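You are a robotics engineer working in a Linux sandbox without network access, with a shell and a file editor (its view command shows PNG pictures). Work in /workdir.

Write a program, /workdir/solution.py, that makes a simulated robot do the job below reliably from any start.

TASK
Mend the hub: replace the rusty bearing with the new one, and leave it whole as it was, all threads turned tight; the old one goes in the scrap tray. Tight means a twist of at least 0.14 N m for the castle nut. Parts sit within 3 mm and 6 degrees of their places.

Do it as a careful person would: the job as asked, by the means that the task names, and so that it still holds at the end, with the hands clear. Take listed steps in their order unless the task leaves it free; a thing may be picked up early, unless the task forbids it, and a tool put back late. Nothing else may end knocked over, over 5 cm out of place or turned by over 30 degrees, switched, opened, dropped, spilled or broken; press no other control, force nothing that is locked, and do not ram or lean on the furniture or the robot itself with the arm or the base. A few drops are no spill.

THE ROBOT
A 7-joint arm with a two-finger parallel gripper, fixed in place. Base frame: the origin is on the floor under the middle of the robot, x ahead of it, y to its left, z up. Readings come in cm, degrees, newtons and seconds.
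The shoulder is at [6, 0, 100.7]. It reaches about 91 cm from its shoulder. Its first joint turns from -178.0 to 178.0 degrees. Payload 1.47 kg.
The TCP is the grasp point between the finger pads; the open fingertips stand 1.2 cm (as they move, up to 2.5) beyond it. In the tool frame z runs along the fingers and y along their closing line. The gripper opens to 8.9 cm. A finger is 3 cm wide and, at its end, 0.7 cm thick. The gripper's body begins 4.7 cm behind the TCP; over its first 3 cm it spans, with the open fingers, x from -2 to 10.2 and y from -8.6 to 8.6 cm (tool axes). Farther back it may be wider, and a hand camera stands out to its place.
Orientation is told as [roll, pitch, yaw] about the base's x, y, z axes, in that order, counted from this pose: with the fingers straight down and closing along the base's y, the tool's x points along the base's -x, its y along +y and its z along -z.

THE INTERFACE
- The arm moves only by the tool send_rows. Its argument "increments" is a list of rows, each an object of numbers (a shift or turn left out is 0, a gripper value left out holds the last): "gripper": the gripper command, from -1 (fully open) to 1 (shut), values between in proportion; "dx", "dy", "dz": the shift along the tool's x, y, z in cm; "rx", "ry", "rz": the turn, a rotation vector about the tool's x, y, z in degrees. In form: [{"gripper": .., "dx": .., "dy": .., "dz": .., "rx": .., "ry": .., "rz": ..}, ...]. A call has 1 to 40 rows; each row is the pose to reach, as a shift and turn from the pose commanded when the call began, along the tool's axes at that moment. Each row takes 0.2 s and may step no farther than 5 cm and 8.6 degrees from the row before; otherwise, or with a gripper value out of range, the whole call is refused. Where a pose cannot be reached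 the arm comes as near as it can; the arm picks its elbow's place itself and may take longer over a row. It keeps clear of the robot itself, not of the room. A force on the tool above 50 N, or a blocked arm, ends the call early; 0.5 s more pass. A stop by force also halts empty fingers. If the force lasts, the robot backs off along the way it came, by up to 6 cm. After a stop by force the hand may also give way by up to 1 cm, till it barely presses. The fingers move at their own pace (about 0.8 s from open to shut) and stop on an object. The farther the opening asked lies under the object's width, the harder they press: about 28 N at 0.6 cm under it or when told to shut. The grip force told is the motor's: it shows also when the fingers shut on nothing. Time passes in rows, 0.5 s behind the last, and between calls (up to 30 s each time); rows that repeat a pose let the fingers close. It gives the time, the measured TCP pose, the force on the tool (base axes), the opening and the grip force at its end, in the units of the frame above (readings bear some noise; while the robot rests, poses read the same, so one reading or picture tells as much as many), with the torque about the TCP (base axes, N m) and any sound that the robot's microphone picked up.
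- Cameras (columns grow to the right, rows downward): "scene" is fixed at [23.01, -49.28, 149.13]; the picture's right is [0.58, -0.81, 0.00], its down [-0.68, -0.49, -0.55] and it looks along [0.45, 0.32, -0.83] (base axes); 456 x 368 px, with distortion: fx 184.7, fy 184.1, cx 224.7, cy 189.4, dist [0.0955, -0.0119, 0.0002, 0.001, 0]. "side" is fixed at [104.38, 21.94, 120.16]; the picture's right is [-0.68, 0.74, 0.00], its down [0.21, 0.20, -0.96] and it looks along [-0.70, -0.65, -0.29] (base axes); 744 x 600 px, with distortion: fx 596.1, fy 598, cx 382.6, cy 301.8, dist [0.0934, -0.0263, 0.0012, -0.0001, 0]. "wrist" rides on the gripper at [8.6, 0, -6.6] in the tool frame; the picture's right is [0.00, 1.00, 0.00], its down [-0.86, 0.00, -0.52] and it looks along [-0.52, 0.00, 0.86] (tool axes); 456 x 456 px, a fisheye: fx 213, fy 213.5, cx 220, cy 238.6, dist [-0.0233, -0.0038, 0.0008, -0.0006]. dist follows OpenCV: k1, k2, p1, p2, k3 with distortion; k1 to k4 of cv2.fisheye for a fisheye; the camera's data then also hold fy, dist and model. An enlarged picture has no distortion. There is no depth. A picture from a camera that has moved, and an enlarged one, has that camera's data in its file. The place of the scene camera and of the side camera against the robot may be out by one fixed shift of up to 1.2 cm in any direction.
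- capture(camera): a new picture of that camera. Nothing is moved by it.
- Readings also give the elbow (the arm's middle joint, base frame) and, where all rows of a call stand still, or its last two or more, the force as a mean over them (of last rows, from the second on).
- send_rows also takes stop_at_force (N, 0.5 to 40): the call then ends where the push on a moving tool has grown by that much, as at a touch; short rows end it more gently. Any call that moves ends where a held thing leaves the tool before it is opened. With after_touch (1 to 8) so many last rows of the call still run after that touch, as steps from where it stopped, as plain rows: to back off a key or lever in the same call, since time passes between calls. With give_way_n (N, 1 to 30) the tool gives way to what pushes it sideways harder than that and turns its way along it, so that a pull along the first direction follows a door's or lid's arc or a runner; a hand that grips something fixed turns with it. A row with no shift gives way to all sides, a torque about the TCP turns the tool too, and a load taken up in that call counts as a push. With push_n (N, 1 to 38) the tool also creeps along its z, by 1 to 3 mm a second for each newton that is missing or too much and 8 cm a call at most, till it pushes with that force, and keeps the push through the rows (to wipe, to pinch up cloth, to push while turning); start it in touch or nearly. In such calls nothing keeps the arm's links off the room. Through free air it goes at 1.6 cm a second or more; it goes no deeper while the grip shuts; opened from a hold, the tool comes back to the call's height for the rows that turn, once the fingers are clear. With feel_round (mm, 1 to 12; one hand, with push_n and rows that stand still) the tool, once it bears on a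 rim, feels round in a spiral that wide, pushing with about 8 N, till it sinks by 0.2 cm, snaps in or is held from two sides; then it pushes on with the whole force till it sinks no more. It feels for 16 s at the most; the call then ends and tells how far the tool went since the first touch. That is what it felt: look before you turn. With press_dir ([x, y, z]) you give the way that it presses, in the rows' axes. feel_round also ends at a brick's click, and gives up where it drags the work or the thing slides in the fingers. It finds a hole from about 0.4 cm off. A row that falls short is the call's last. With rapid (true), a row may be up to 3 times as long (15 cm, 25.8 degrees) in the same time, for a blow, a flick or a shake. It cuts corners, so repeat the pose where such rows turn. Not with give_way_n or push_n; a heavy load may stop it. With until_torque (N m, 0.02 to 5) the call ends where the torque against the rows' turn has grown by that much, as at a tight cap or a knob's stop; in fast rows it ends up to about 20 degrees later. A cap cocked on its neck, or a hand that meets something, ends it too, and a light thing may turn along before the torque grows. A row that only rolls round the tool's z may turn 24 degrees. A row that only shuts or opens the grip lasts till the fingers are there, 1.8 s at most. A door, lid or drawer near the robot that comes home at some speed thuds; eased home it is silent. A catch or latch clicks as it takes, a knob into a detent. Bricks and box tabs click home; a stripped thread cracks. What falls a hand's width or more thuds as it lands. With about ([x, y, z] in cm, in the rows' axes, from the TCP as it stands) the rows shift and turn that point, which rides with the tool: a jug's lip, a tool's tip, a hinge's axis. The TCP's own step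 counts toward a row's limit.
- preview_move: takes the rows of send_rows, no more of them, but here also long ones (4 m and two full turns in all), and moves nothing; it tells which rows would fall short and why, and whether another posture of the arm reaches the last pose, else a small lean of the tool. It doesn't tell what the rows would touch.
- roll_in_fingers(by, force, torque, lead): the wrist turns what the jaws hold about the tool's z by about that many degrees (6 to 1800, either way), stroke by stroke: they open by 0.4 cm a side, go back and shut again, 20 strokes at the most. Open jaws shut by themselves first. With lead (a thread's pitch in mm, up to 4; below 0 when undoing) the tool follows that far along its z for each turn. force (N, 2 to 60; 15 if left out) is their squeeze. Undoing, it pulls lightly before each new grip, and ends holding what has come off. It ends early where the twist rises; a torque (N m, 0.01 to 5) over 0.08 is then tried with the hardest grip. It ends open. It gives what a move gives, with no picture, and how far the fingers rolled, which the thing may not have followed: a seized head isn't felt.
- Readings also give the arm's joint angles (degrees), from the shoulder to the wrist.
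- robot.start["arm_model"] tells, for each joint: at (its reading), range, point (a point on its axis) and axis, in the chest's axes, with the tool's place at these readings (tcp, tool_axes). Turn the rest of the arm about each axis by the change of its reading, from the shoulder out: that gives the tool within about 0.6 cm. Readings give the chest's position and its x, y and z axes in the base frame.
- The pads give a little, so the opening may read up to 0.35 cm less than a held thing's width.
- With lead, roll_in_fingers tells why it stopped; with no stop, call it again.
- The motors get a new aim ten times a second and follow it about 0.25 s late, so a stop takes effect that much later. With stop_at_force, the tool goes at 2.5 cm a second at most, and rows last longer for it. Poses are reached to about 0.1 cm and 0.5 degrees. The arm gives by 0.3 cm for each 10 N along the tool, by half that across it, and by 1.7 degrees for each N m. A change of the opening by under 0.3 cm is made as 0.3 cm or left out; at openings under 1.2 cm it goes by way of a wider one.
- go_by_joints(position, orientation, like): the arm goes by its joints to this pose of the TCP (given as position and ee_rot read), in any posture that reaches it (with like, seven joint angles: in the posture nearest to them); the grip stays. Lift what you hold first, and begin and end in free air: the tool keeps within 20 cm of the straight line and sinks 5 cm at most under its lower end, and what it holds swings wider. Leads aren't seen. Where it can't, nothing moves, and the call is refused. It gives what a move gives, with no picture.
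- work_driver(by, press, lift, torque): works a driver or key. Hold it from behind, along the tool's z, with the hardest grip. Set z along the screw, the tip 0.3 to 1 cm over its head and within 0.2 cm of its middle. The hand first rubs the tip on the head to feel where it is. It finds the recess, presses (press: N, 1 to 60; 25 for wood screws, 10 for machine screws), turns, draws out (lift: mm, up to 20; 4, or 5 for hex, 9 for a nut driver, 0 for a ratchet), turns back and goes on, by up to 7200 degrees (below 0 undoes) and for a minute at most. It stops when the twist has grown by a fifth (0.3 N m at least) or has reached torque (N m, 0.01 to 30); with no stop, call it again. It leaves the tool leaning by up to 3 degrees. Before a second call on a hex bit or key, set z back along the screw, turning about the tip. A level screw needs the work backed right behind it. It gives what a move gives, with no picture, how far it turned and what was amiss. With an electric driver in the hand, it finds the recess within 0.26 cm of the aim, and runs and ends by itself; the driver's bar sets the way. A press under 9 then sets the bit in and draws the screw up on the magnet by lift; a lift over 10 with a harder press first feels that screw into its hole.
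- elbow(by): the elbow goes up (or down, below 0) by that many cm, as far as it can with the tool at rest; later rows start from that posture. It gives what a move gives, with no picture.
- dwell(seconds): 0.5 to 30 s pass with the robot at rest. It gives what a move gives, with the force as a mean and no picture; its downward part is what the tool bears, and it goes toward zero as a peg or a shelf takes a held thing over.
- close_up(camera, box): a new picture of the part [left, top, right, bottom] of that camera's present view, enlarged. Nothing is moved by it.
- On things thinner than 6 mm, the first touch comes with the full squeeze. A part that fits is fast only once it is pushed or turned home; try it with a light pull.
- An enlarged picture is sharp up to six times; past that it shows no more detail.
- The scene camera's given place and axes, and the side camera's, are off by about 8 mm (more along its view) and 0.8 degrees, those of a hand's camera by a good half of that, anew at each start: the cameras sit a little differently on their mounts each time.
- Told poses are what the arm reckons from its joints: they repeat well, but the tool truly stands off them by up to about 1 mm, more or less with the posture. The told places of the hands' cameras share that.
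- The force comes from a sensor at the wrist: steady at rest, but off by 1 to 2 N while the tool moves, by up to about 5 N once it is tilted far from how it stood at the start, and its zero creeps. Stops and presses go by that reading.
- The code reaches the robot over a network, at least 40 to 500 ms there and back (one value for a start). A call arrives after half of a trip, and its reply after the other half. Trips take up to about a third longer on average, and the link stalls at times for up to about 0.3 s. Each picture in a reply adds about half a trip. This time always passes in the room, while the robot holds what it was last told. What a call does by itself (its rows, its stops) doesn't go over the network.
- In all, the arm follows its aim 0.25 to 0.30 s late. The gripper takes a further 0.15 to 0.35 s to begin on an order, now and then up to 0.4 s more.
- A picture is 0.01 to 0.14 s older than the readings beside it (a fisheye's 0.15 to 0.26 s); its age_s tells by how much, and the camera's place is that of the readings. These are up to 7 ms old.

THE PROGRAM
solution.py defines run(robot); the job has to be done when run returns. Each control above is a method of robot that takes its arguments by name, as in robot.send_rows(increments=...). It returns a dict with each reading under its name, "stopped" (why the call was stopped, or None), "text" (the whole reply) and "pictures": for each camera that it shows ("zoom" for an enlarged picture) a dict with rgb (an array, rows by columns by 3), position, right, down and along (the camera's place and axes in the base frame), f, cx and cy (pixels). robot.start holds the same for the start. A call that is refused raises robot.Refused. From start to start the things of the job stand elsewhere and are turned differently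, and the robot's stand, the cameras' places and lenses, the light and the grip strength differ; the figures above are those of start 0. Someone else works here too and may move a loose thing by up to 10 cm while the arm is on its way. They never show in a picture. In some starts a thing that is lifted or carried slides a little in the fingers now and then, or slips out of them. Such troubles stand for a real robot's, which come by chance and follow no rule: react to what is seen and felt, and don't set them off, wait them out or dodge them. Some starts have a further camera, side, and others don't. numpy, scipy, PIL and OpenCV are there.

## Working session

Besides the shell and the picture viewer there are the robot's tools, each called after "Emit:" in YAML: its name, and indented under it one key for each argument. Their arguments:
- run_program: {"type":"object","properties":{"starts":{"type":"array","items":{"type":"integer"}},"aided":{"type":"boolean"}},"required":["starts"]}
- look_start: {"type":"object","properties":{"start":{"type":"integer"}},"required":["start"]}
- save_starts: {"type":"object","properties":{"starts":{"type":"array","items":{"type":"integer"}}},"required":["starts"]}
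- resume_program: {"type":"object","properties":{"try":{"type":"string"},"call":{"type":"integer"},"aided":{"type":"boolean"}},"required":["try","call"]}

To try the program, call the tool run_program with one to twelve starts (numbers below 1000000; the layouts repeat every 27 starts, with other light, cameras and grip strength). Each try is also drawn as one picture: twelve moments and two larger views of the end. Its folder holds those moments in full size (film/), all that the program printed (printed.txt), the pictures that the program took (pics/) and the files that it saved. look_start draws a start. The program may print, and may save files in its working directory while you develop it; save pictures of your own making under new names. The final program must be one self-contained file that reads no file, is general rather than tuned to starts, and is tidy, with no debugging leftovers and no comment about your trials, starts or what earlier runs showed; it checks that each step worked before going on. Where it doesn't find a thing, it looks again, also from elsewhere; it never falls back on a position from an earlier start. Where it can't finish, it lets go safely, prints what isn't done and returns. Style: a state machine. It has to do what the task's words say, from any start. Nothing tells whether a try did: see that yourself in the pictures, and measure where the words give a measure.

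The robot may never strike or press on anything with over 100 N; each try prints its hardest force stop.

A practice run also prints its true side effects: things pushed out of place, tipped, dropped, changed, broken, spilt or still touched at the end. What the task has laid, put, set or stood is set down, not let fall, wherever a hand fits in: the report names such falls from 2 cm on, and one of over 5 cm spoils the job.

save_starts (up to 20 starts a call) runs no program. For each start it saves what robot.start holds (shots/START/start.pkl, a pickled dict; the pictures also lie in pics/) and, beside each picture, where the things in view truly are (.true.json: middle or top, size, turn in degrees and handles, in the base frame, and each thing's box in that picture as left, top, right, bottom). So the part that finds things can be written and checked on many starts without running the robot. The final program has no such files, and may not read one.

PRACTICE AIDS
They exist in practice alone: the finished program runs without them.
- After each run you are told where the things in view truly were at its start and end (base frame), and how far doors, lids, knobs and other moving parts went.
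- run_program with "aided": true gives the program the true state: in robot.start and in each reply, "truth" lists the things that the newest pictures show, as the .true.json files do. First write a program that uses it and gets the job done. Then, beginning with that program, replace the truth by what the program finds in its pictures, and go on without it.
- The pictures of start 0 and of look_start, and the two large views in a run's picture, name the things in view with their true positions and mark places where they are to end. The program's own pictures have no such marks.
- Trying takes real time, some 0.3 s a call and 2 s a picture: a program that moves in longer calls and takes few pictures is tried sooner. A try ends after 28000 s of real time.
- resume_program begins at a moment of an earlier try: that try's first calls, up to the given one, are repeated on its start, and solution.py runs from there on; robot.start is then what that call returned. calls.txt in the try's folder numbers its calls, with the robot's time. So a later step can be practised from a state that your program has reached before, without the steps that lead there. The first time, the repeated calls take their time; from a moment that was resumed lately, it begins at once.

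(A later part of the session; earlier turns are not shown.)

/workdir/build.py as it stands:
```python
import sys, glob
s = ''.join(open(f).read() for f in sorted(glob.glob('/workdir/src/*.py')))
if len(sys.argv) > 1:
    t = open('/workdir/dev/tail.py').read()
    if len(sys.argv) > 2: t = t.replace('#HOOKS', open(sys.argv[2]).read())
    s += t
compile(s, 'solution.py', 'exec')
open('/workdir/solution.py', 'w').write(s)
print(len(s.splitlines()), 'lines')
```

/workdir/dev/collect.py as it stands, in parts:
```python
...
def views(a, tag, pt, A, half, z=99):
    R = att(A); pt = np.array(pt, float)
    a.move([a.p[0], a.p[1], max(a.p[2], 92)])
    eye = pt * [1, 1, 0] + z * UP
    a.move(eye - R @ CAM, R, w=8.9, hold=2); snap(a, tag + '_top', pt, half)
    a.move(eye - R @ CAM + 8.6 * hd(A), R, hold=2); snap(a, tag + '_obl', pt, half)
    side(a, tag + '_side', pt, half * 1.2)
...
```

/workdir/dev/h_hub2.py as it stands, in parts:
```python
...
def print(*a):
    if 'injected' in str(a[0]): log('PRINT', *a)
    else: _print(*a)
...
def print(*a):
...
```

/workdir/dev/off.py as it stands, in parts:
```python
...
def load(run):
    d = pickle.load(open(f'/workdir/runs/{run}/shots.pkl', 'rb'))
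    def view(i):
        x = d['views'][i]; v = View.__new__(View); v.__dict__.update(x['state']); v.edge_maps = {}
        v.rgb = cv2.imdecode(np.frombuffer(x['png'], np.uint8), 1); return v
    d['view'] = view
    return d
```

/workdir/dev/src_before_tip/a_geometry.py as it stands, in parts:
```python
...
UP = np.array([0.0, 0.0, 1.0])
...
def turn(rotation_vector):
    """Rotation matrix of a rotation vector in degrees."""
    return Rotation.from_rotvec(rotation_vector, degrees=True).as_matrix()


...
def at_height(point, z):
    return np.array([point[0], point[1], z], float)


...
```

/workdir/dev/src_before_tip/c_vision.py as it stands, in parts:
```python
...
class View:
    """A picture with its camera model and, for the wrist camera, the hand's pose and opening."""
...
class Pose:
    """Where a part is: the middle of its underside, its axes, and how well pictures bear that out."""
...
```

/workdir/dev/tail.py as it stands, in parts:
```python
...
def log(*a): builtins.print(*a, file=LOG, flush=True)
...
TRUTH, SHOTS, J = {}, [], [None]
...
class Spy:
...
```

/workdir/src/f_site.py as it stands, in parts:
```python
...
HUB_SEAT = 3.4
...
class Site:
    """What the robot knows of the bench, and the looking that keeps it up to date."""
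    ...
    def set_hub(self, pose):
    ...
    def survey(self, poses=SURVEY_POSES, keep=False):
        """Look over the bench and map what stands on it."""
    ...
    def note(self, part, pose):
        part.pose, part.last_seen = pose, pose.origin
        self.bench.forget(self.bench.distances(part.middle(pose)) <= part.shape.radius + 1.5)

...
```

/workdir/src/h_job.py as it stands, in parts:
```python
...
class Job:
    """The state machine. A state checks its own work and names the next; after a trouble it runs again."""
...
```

View /workdir/runs/060_start135/film.png

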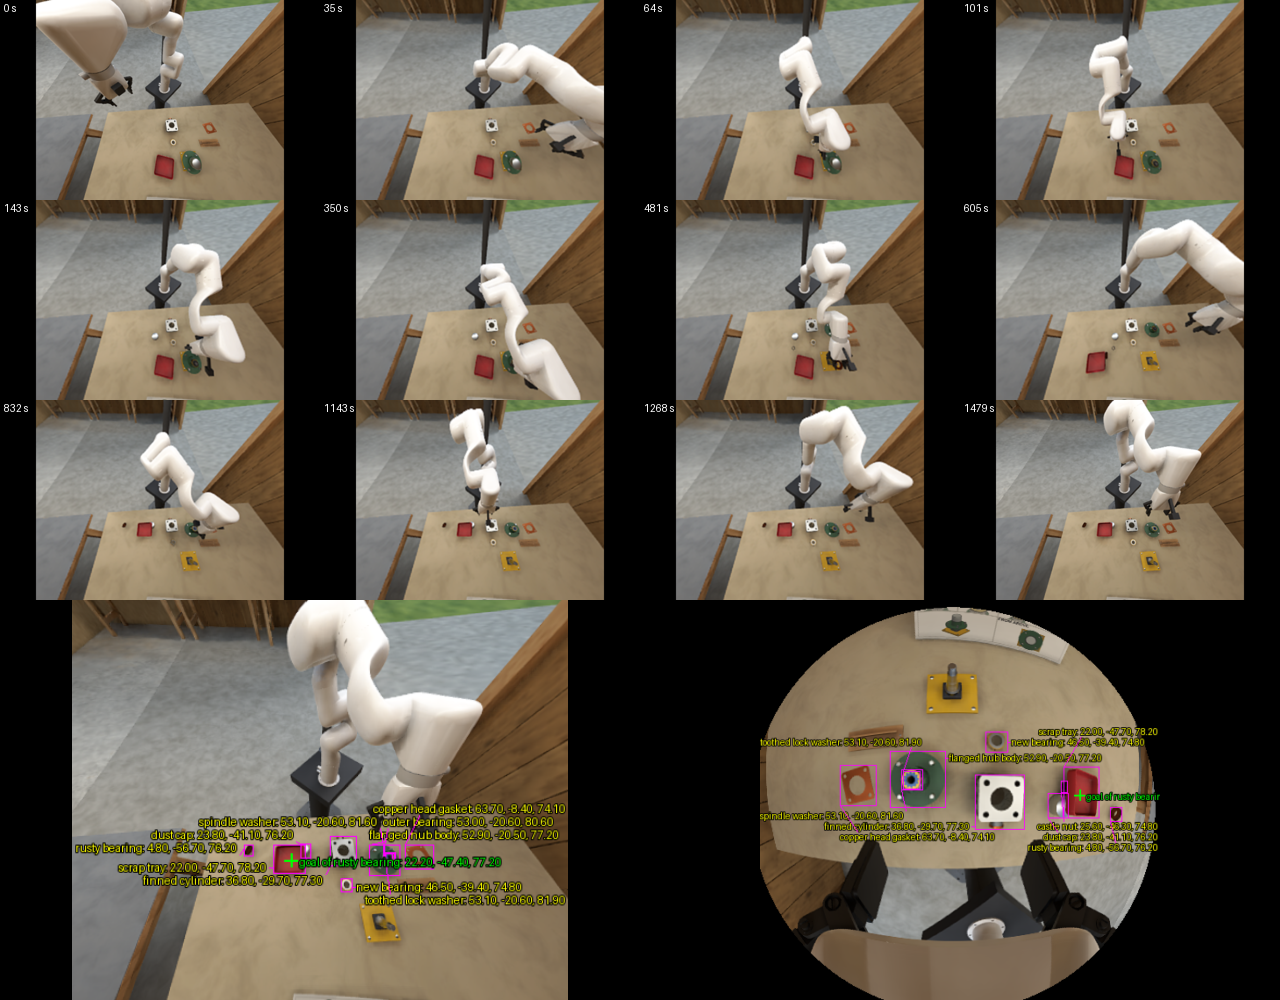

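```bash
cd /workdir/runs/060_start135; ls; ls pics | wc -l; ls pics | head -20; wc -l calls.txt; sed -n '150,300p' calls.txt | cut -c1-200
```

```text
calls.txt
film
film.png
pics
printed.txt
solution.py
340
000_scene.json
000_scene.png
000_side.json
000_side.png
000_wrist.json
000_wrist.png
002_wrist.json
002_wrist.png
006_wrist.json
006_wrist.png
007_zoom.json
007_zoom.png
011_zoom.json
011_zoom.png
012_wrist.json
012_wrist.png
017_zoom.json
017_zoom.png
018_wrist.json
018_wrist.png
795 calls.txt
150 397.6 s send_rows
151 398.9 s dwell
152 399.1 s close_up
153 400.7 s send_rows
154 402.1 s send_rows
155 403.6 s send_rows
156 405.1 s send_rows
157 408.6 s send_rows
158 410.9 s send_rows
159 412.4 s send_rows
160 414.1 s send_rows
161 416.9 s send_rows
162 418.1 s dwell
163 418.3 s close_up
164 419.9 s send_rows
165 421.2 s dwell
166 421.4 s close_up
167 422.0 s preview_move
168 422.1 s preview_move
169 427.9 s send_rows
170 429.0 s send_rows
171 431.7 s send_rows
172 432.9 s dwell
173 433.1 s close_up
174 434.5 s send_rows
175 436.4 s send_rows
176 439.3 s send_rows
177 440.6 s dwell
178 440.7 s close_up
179 442.9 s send_rows
180 445.0 s send_rows
181 446.2 s dwell
182 446.4 s close_up
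183 447.1 s preview_move
184 448.8 s send_rows
185 452.1 s send_rows
186 453.4 s dwell
187 453.5 s capture
188 456.7 s send_rows
189 458.0 s dwell
190 458.2 s close_up
191 458.5 s preview_move
192 459.8 s send_rows
193 462.7 s send_rows
194 463.9 s dwell
195 464.1 s close_up
196 465.3 s send_rows
197 466.8 s send_rows
198 468.2 s send_rows
199 469.8 s send_rows
200 473.2 s send_rows
201 475.5 s send_rows
202 477.0 s send_rows
203 478.7 s send_rows
204 481.4 s send_rows
205 482.7 s dwell
206 482.9 s close_up
207 483.3 s preview_move
208 483.5 s preview_move
209 483.6 s preview_move
210 483.8 s preview_move
211 483.9 s preview_move
212 484.1 s preview_move
213 484.2 s preview_move
214 484.4 s preview_move
215 484.6 s preview_move
216 484.7 s preview_move
217 484.9 s preview_move
218 487.6 s send_rows
219 489.3 s send_rows
220 491.0 s send_rows
221 492.1 s send_rows
222 495.2 s send_rows
223 500.1 s go_by_joints
224 500.2 s preview_move
225 500.4 s preview_move
226 504.7 s send_rows
227 506.0 s dwell
228 506.1 s close_up
229 506.4 s preview_move
230 513.7 s send_rows
231 515.0 s dwell
232 515.1 s close_up
233 520.0 s preview_move
234 524.1 s send_rows
235 525.4 s dwell
236 525.6 s capture
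237 525.9 s preview_move
238 526.1 s preview_move
239 527.9 s send_rows
240 532.2 s send_rows
241 533.5 s dwell
242 533.7 s close_up
243 534.9 s send_rows
244 536.4 s send_rows
245 537.9 s send_rows
246 539.4 s send_rows
247 542.7 s send_rows
248 545.0 s send_rows
249 551.1 s send_rows
250 552.8 s send_rows
251 554.1 s dwell
252 554.2 s close_up
253 555.5 s send_rows
254 556.8 s dwell
255 556.9 s close_up
256 557.6 s preview_move
257 557.7 s preview_move
258 563.3 s send_rows
259 564.4 s send_rows
260 567.1 s send_rows
261 568.4 s dwell
262 568.5 s close_up
263 569.8 s send_rows
264 571.3 s send_rows
265 573.2 s send_rows
266 576.1 s send_rows
267 577.5 s dwell
268 577.6 s close_up
269 579.5 s send_rows
270 582.0 s send_rows
271 584.1 s send_rows
272 584.3 s preview_move
273 585.8 s send_rows
274 586.9 s send_rows
275 588.2 s dwell
276 588.3 s close_up
277 588.6 s preview_move
278 592.6 s send_rows
279 593.9 s dwell
280 594.0 s close_up
281 598.9 s preview_move
282 605.0 s send_rows
283 606.3 s dwell
284 606.4 s capture
285 606.7 s preview_move
286 609.6 s send_rows
287 610.9 s dwell
288 611.0 s capture
289 611.3 s preview_move
290 614.2 s send_rows
291 615.5 s dwell
292 615.7 s capture
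293 615.9 s preview_move
294 618.8 s send_rows
295 620.0 s dwell
296 620.2 s capture
297 622.5 s preview_move
298 626.0 s send_rows
299 627.3 s dwell
300 627.4 s close_up
```

```bash
cd /workdir; cat > dev/grid.py <<'E'
import sys, glob, cv2, numpy as np, os
run = sys.argv[1]; a, b = map(int, sys.argv[2].split('-')); S = int(sys.argv[3]) if len(sys.argv) > 3 else 300
kind = sys.argv[4] if len(sys.argv) > 4 else ''
fs = [f for f in sorted(glob.glob(f'/workdir/runs/{run}/pics/*{kind}.png'), key=lambda f: int(os.path.basename(f).split('_')[0])) if a <= int(os.path.basename(f).split('_')[0]) <= b]
ims = []
for f in fs:
    im = cv2.resize(cv2.imread(f), (S, S), interpolation=cv2.INTER_AREA)
    cv2.putText(im, os.path.basename(f)[:-4], (3, 14), 0, 0.5, (0, 255, 255), 1); ims.append(im)
n = 1500 // S
while len(ims) % n: ims.append(np.zeros_like(ims[0]))
cv2.imwrite('/workdir/pics/s.png', np.vstack([np.hstack(ims[i:i + n]) for i in range(0, len(ims), n)]))
print(len(fs))
E
python dev/grid.py 060_start135 186-300
```

```text
16
```

View /workdir/pics/s.png

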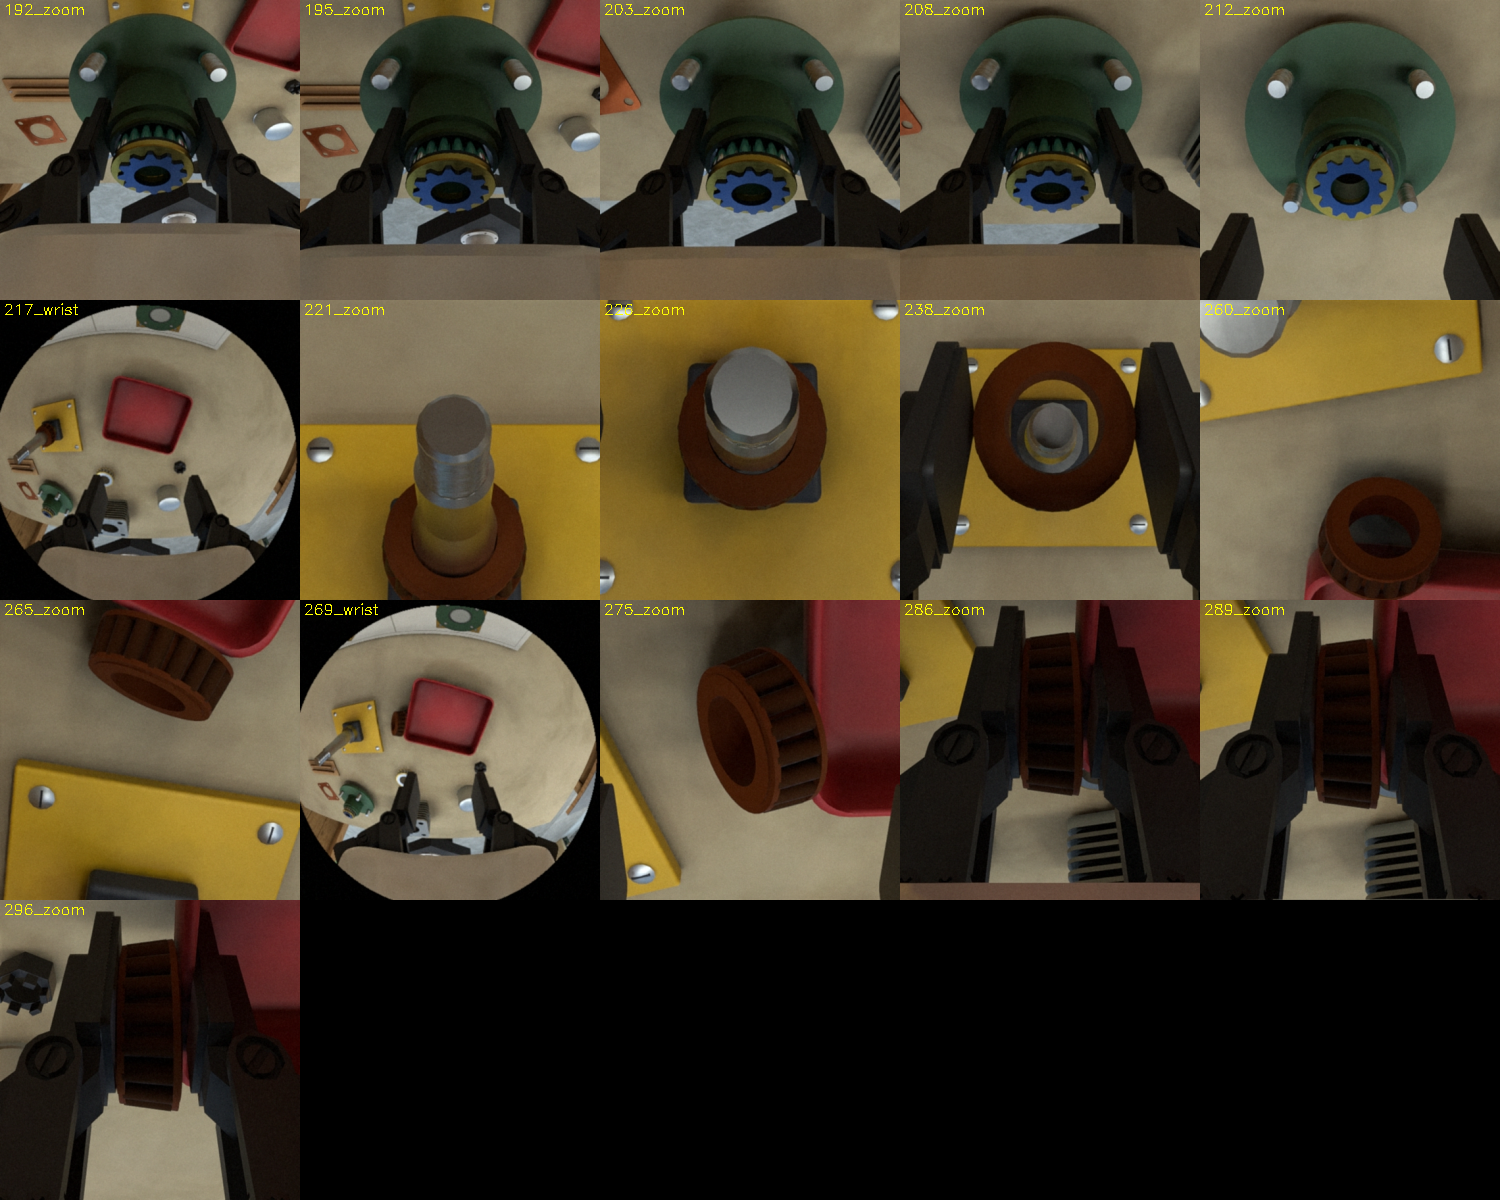

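```bash
cd /workdir; python dev/grid.py 060_start132 225-520 250
```

```text
42
```

View /workdir/pics/s.png

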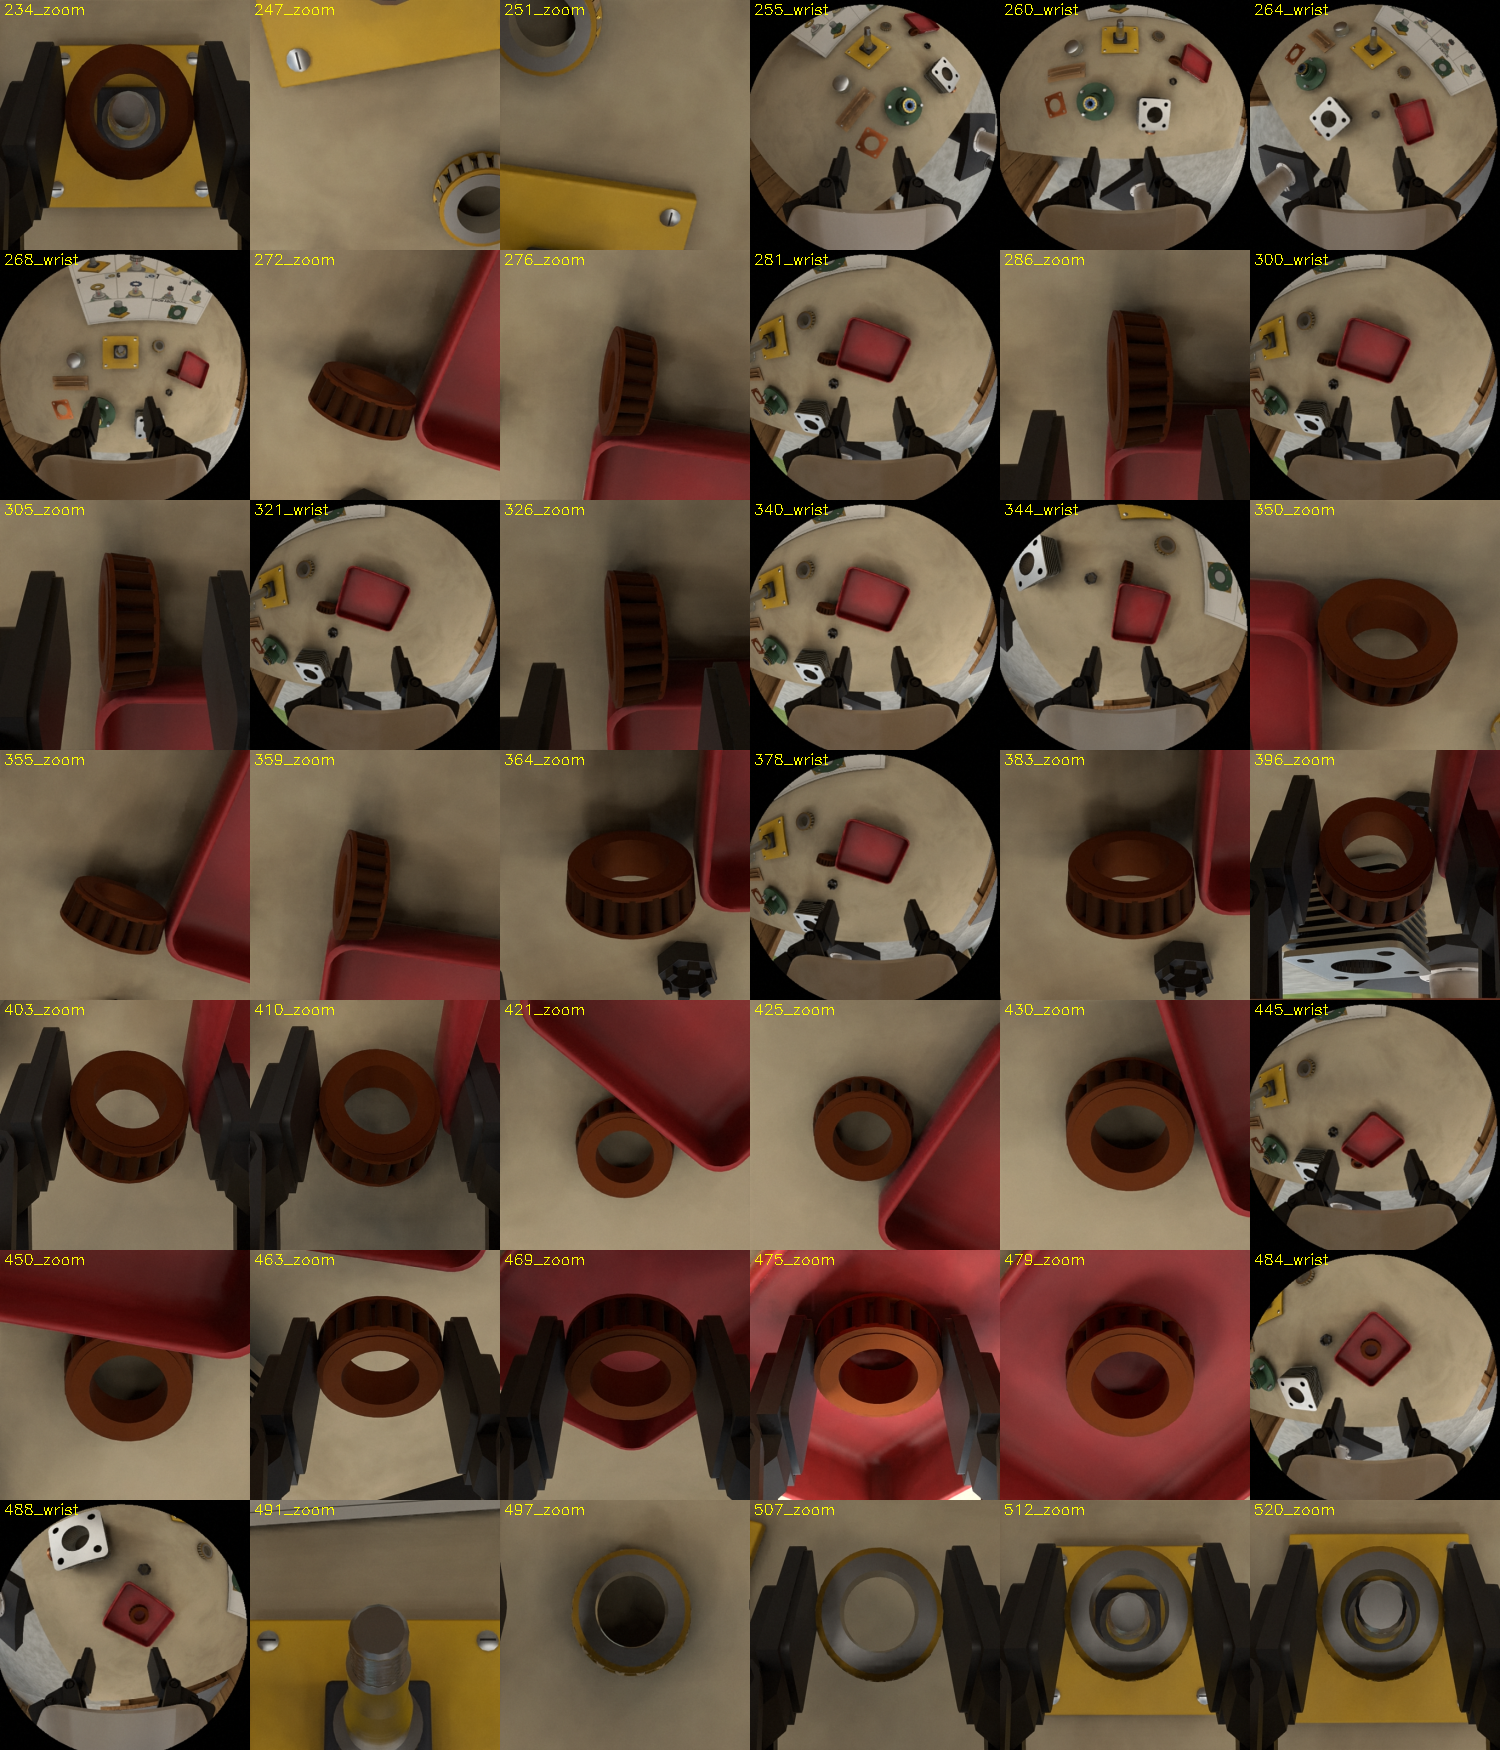

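```bash
cd /workdir; cat dev/slips.py; cat dev/h_drops.py; cat dev/lg.sh dev/pr.sh dev/ed.py; python build.py dev
```

```text
import glob, re, os
n = 0; rows = []
for f in sorted(glob.glob('/workdir/runs/*/log.txt')):
    L = open(f).read().splitlines()
    run = f.split('/')[-2]
    inj = any('DROP' in l for l in L)
    if not any('STATE' in l for l in L) or inj: continue
    n += 1
    done = any('is mended' in l for l in L)
    foot = None; part = None
    for i, l in enumerate(L):
        m = re.search(r'foot \[([^\]]*)\]', l)
        if m: foot = [float(x) for x in m.group(1).split()]
        m = re.search(r'> pick ([a-z ]+)', l)
        if m: part = m.group(1).strip()
        if 'PRINT' in l and 'slipped' in l:
            s = next(x for x in L[i::-1] if x.startswith('  send'))
            p = [float(x) for x in re.search(r' p \[([^\]]*)\]', s).group(1).split(',')]
            print(run, part, l[19:45].split(':')[0], 'tcp h %.1f r %.1f' % (p[2] - 74, ((p[0]-foot[0])**2 + (p[1]-foot[1])**2)**.5), 'OK' if done else 'FAIL')
print(n, 'runs')
ATTEMPTS = 12
RATE = dict(cap=0.05, nut=0.05, brg=0.04)
MAXDROP = dict(cap=2, nut=2, brg=4)
#RATES
RNG = [None]; NDROP = collections.Counter()
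_send = Arm.send
def send(self, steps, guard=None):
    job = J[0]
    if RNG[0] is None: RNG[0] = np.random.default_rng(int(self.first_view.rgb.sum()))
    part = job and job.hands.held
    if part and self.held_width:
        k = SN[id(part.shape)]
        dist = np.linalg.norm(steps[-1][0]); high = part.lowest(job.hands.held_pose()) - job.site.bench.z
        if NDROP[k] < MAXDROP.get(k, 0) and RNG[0].random() < 1 - math.exp(-RATE.get(k, 0) * dist * 0.6):
            n = RNG[0].integers(len(steps)) + 1
            NDROP[k] += 1
            rows = [self.row(*s) for s in steps[:min(n + 2, 36)]]
            g = 1 - 2 * (self.held_width + 0.7) / FULL_OPENING
            for r in rows[n - 1:]: r['gripper'] = g
            rows += [rows[-1]] * 4
            self.note(self.robot.send_rows(increments=rows), resync=True)
            self.opening = self.held_width + 0.7
            p = job.hands.held_pose()
            self.note(self.robot.dwell(seconds=3)); self.robot.capture(camera='scene')
            t = min((TRUTH[n] for n in TN[id(part.shape)] if n in TRUTH and (k != 'brg' or n == part.name)), key=lambda t: 0, default={})
            print('DROP', part.name, 'from h %.1f r %.1f' % (part.lowest(p) - job.site.bench.z, apart(p.origin, job.site.bench.foot)), 'went', np.array(t.get('centre', [0, 0, 0])) - at_height(p.origin, job.site.bench.z), 'tilt', t.get('tilt'), 't', self.reply['t'])
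            raise Slipped('injected')
    return _send(self, steps, guard)
Arm.send = send
_print = print
def print(*a):
    if 'injected' in str(a[0]): log('PRINT', *a)
    else: _print(*a)
#!/bin/bash
# lg.sh run from-regex to-regex [exclude]
awk -v a="$2" -v b="$3" '$0~a{p=1} p{print} p&&$0~b&&!($0~a){exit}' /workdir/runs/$1/log.txt | grep -Ev "${4:-^  send}" | sed -E 's/true tilt/tt/; s/np.float64//g; s/([0-9]\.[0-9]{3})[0-9]+/\1/g; s/ j \[[^]]*\]//; s/ +/ /g' | cut -c1-${W:-170}
#!/bin/bash
# pr.sh run k before after [exclude]: lines round the k-th PRINT
n=$(grep -n PRINT /workdir/runs/$1/log.txt | sed -n "$2p" | cut -d: -f1)
a=$((n-$3)); [ $a -lt 1 ] && a=1
sed -n "$a,$((n+$4))p" /workdir/runs/$1/log.txt | grep -Ev "${5:-xxxx}" | sed -E 's/true tilt/tt/; s/np.float64//g; s/([0-9]\.[0-9]{2})[0-9]+/\1/g; s/ mF \[[^]]*\]//; s/ T \[[^]]*\]//; s/ miss.*//; s/ ff [0-9.]*//; s/\(1 is at the shoulder\)//; s/ +/ /g' | ( [ -n "$J" ] && sed -E 's/ F \[[^]]*\]//' || sed -E 's/ j \[[^]]*\]//' ) | cut -c1-${W:-170} | uniq
def ed(name, *pairs):
    import glob
    p = name if name.startswith('/') else glob.glob(f'/workdir/src/{name}*')[0]
    s = open(p).read()
    for a, b in zip(pairs[::2], pairs[1::2]):
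        if isinstance(a, tuple):
            i = s.index(a[0]); j = s.index(a[1], i) if a[1] else len(s); s = s[:i] + b + s[j:]
        else:
            assert s.count(a) == 1, (s.count(a), a)
            s = s.replace(a, b)
    open(p, 'w').write(s)
1934 lines
```

Emit:
run_program:
  starts: [132,135]
  aided: true

```text
start 132: the program ran to its end; ended at 1062 s after 489 calls; force stops 0; side effects: none; picture: runs/061_start132/film.png
truly, at the start (base frame, cm): new bearing middle [51.1, -48.3, 74.8], turned -43.0 degrees; flanged hub body middle [58.7, -37.5, 80.6], turned -135.0 degrees; dust cap middle [58.7, -37.5, 85.5], turned -135.0 degrees; scrap top [35.2, -53.3, 74.4], turned -156.0 degrees; finned cylinder middle [33.2, -26.2, 77.3], turned -45.0 degrees; copper head gasket middle [60.1, -4.9, 74.1], turned -125.0 degrees
truly, at the end (base frame, cm): new bearing middle [58.7, -37.5, 78.2], turned -57.0 degrees; flanged hub body middle [58.7, -37.5, 80.6], turned -135.0 degrees; dust cap middle [58.7, -37.5, 85.5], turned -135.0 degrees; rusty bearing middle [34.9, -53.2, 75.2], turned -165.0 degrees; scrap top [35.2, -53.3, 74.4], turned -156.0 degrees; finned cylinder middle [33.2, -26.2, 77.3], turned -45.0 degrees; copper head gasket middle [60.1, -4.9, 74.1], turned -125.0 degrees
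The hub is mended.

start 135: the program ran to its end; ended at 1135 s after 528 calls; force stops 0; side effects: none; picture: runs/061_start135/film.png
truly, at the start (base frame, cm): new bearing middle [46.5, -39.4, 74.8], turned -29.0 degrees; flanged hub body middle [62.2, -41.0, 80.6], turned -135.0 degrees; dust cap middle [62.2, -41.0, 85.5], turned -135.0 degrees; scrap top [49.9, -55.8, 74.4], turned -151.0 degrees
truly, at the end (base frame, cm): new bearing middle [62.2, -41.0, 78.2], turned -30.0 degrees; flanged hub body middle [62.3, -41.0, 80.6], turned -134.0 degrees; dust cap middle [62.3, -41.0, 85.5], turned -135.0 degrees; rusty bearing middle [49.9, -55.7, 75.2], turned -104.0 degrees; scrap top [49.9, -55.8, 74.4], turned -151.0 degrees; finned cylinder middle [36.8, -29.7, 77.3], turned -45.0 degrees; copper head gasket middle [63.7, -8.4, 74.1], turned -125.0 degrees
The hub is mended.
```

```bash
cd /workdir; sed -n '196,300p' runs/060_start132/calls.txt | awk '{printf "%s:%s(%s) ", $1, substr($4,1,5), $2}'; echo; grep -E "foot|tray \[" runs/061_start132/log.txt | head -4; grep -E "foot|tray \[" runs/061_start135/log.txt | head -4; python dev/slips.py; ls shots | head -50
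```

```text
196:send_(455.7) 197:send_(457.2) 198:send_(458.7) 199:send_(460.3) 200:send_(462.2) 201:send_(464.9) 202:dwell(466.1) 203:close(466.3) 204:previ(466.8) 205:previ(466.9) 206:send_(469.6) 207:send_(471.4) 208:send_(473.3) 209:send_(474.4) 210:send_(477.8) 211:go_by(482.8) 212:previ(483.0) 213:send_(487.3) 214:dwell(488.5) 215:close(488.7) 216:previ(488.9) 217:send_(496.2) 218:dwell(497.4) 219:close(497.6) 220:previ(502.2) 221:send_(505.7) 222:dwell(507.0) 223:captu(507.1) 224:previ(507.3) 225:send_(510.3) 226:dwell(511.5) 227:captu(511.7) 228:previ(511.9) 229:send_(514.8) 230:dwell(516.0) 231:captu(516.2) 232:previ(516.4) 233:send_(519.3) 234:dwell(520.5) 235:captu(520.7) 236:previ(523.1) 237:send_(525.6) 238:dwell(526.8) 239:close(526.9) 240:previ(527.2) 241:send_(531.2) 242:dwell(532.5) 243:close(532.6) 244:previ(537.3) 245:send_(541.4) 246:dwell(542.7) 247:captu(542.8) 248:previ(543.1) 249:send_(547.0) 250:send_(551.7) 251:dwell(553.0) 252:close(553.1) 253:send_(554.3) 254:send_(555.8) 255:send_(559.3) 256:send_(561.2) 257:send_(563.1) 258:send_(566.6) 259:send_(567.7) 260:send_(570.8) 261:go_by(573.2) 262:previ(573.4) 263:send_(576.9) 264:dwell(578.1) 265:captu(578.2) 266:previ(578.6) 267:send_(582.5) 268:send_(587.0) 269:dwell(588.2) 270:close(588.4) 271:send_(589.6) 272:send_(591.1) 273:send_(592.6) 274:send_(594.1) 275:send_(597.4) 276:send_(599.3) 277:send_(601.2) 278:send_(604.5) 279:send_(605.5) 280:send_(608.6) 281:go_by(611.5) 282:previ(611.6) 283:send_(615.1) 284:dwell(616.4) 285:captu(616.5) 286:previ(616.8) 287:send_(620.5) 288:send_(625.2) 289:dwell(626.5) 290:close(626.6) 291:send_(627.8) 292:send_(629.3) 293:send_(632.6) 294:send_(634.5) 295:send_(636.2) 296:send_(639.7) 297:send_(640.8) 298:send_(643.9) 299:go_by(646.4) 300:previ(646.5) 
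   foot [ 58.69 -37.49  74.01] heading -45.01732789995497 mount [ 0.11 -0.1  -0.26 -0.13  0.2   0.28]
 > see_tray [10] t 52.2
   tray [ 35.54 -53.19  74.01] 26.565050125122074 {'name': 'scrap', 'top': [35.2, -53.3, 74.4], 'size': [12.4, 10.4], 'yaw': -156.0}
   foot [ 58.67 -37.46  74.01] heading -45.01732789995497 mount [ 0.11 -0.1  -0.26 -0.13  0.2   0.28]
   foot [ 62.11 -40.89  73.9 ] heading -45.160994626628096 mount [-0.59 -0.02  0.13  0.1  -0.07 -0.1 ]
 > see_tray [10] t 52.5
   tray [ 49.93 -55.41  73.9 ] 29.0546054840088 {'name': 'scrap', 'top': [49.9, -55.8, 74.4], 'size': [12.4, 10.4], 'yaw': -151.0}
   foot [ 62.01 -40.96  73.9 ] heading -45.160994626628096 mount [-0.59 -0.02  0.13  0.1  -0.07 -0.1 ]
028_start11 new bearing seating the new bearing tcp h 10.5 r 12.3 FAIL
028_start8 castle nut unscrewing the castle nut tcp h 18.0 r 13.2 FAIL
028_start9 castle nut putting the castle nut bac tcp h 13.6 r 16.3 OK
030_start11 castle nut unscrewing the castle nut tcp h 14.8 r 11.2 OK
030_start14 dust cap taking the dust cap off tcp h 20.8 r 24.0 FAIL
030_start26 rusty bearing laying the rusty bearing i tcp h 19.5 r 28.9 OK
030_start8 castle nut putting the castle nut bac tcp h 18.1 r 8.6 OK
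033_start13 hub putting the hub back tcp h 10.2 r 22.9 OK
033_start16 hub lifting the hub off tcp h 10.3 r 22.6 OK
033_start2 rusty bearing laying the rusty bearing i tcp h 14.0 r 0.9 OK
034_start23 rusty bearing laying the rusty bearing i tcp h 13.8 r 9.1 OK
038_start14 new bearing seating the new bearing tcp h 8.5 r 9.9 OK
038_start14 new bearing seating the new bearing tcp h 16.4 r 5.6 OK
038_start20 hub lifting the hub off tcp h 16.8 r 0.1 OK
039_start111 dust cap taking the dust cap off tcp h 8.4 r 22.1 OK
050_start121 hub lifting the hub off tcp h 17.5 r 0.1 OK
050_start121 castle nut putting the castle nut bac tcp h 17.4 r 3.6 OK
61 runs
0
1
10
11
12
13
14
15
16
17
18
19
2
20
21
22
23
24
25
26
3
4
5
6
7
8
9
```

Emit:
save_starts:
  starts: [132,135]

```text
shots/132: start.pkl, pics/000_scene.true.json, pics/000_wrist.true.json, pics/000_side.true.json
shots/135: start.pkl, pics/000_scene.true.json, pics/000_wrist.true.json, pics/000_side.true.json
```

```bash
cd /workdir; cat > dev/h_resume.py <<'E'
KNOWN = {'132': ([58.67, -37.46, 74.01], -45.017, [0.11, -0.1, -0.26, -0.13, 0.2, 0.28]),
         '135': ([62.11, -40.89, 73.9], -45.16, [-0.59, -0.02, 0.13, 0.1, -0.07, -0.1])}
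WHICH = 'XXX'
_spy = Spy.__init__
def spy(s, robot):
    _spy(s, robot)
    s.start = dict(pickle.load(open(f'/workdir/shots/{WHICH}/start.pkl', 'rb')), **{k: v for k, v in robot.start.items() if k != 'pictures'})
Spy.__init__ = spy
def find_hub(self):
    site, arm = self.site, self.arm
    foot, heading, mount = KNOWN[WHICH]
    arm.mount_error = np.array(mount)
    site.set_hub(Pose(np.add(foot, HUB_SEAT * UP), turn(heading * UP)))
    site.hub.pose = site.cap.pose = None
    site.survey()
    for part, name in ((site.hub, 'flanged hub body'), (site.cap, 'dust cap'), (site.nut, 'castle nut'), (site.new_bearing, 'new bearing')):
        t = TRUTH[name]
        site.note(part, Pose(at_height(t['centre'], site.bench.z), turn(t['yaw'] * UP)))
    site.first_views = [site.views[0]][:0] or site.views[:0]
    site.old_bearing.last_seen = np.array(TRUTH['rusty bearing']['centre'])
    log('TRUTH', TRUTH['rusty bearing'], TRUTH.get('scrap tray'))
    return 'scrap_old_bearing'
Job.find_hub = find_hub
Job.seat_new_bearing = lambda self: 'done'
_likely = Site.likely_places
def likely(self, part, colour):
    if not self.first_views:
        self.first_views = [View(dict(self.arm.robot.start['pictures']['scene']))]
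    return _likely(self, part, colour)
Site.likely_places = likely
E
sed 's/XXX/132/' dev/h_resume.py > /tmp/h.py; python build.py dev /tmp/h.py
```

```text
1964 lines
```

Emit:
resume_program:
  try: "060_start132"
  call: 211
  aided: true

```text
start 132: the program ran to its end; ended at 1272 s after 385 calls; force stops 0; side effects: none; picture: runs/063_start132/film.png
truly, at the start (base frame, cm): new bearing middle [51.1, -48.3, 74.8], turned -43.0 degrees; flanged hub body middle [58.7, -37.5, 80.6], turned -135.0 degrees; dust cap middle [58.7, -37.5, 85.5], turned -135.0 degrees; scrap top [35.2, -53.3, 74.4], turned -156.0 degrees; finned cylinder middle [33.2, -26.2, 77.3], turned -45.0 degrees; copper head gasket middle [60.1, -4.9, 74.1], turned -125.0 degrees
truly, at the end (base frame, cm): new bearing middle [51.2, -48.5, 74.8], turned -42.0 degrees; flanged hub body middle [49.2, -16.5, 77.2], turned -134.0 degrees; outer bearing middle [49.3, -16.6, 80.6], turned -134.0 degrees; spindle washer middle [49.3, -16.6, 81.6], turned -134.0 degrees; toothed lock washer middle [49.3, -16.6, 81.9], turned -134.0 degrees; castle nut middle [36.0, -40.2, 74.8], turned 45.0 degrees; dust cap middle [67.8, -25.0, 76.2], turned -131.0 degrees; rusty bearing middle [41.1, -45.5, 76.2], turned -80.0 degrees; scrap top [35.0, -53.3, 74.4], turned -155.0 degrees; finned cylinder middle [33.2, -26.2, 77.3], turned -45.0 degrees; copper head gasket middle [60.1, -4.9, 74.1], turned -125.0 degrees
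Trouble with laying the rusty bearing in the scrap tray: the fingers were stopped above the rusty bearing
Trouble with laying the rusty bearing in the scrap tray: the fingers were stopped above the rusty bearing
Trouble with laying the rusty bearing in the scrap tray: the fingers were stopped above the rusty bearing
Trouble with laying the rusty bearing in the scrap tray: the fingers were stopped above the rusty bearing
Trouble with laying the rusty bearing in the scrap tray: the rusty bearing does not stay where it is seen
Trouble with laying the rusty bearing in the scrap tray: the rusty bearing does not stay where it is seen
Trouble with laying the rusty bearing in the scrap tray: the rusty bearing does not stay where it is seen
Trouble with laying the rusty bearing in the scrap tray: the rusty bearing does not stay where it is seen
Not done: laying the rusty bearing in the scrap tray; seating the new bearing; putting the hub back; putting the outer bearing and the washers back; putting the castle nut back; tightening the castle nut; pressing the dust cap on; making sure that the rusty bearing is still in the tray
```

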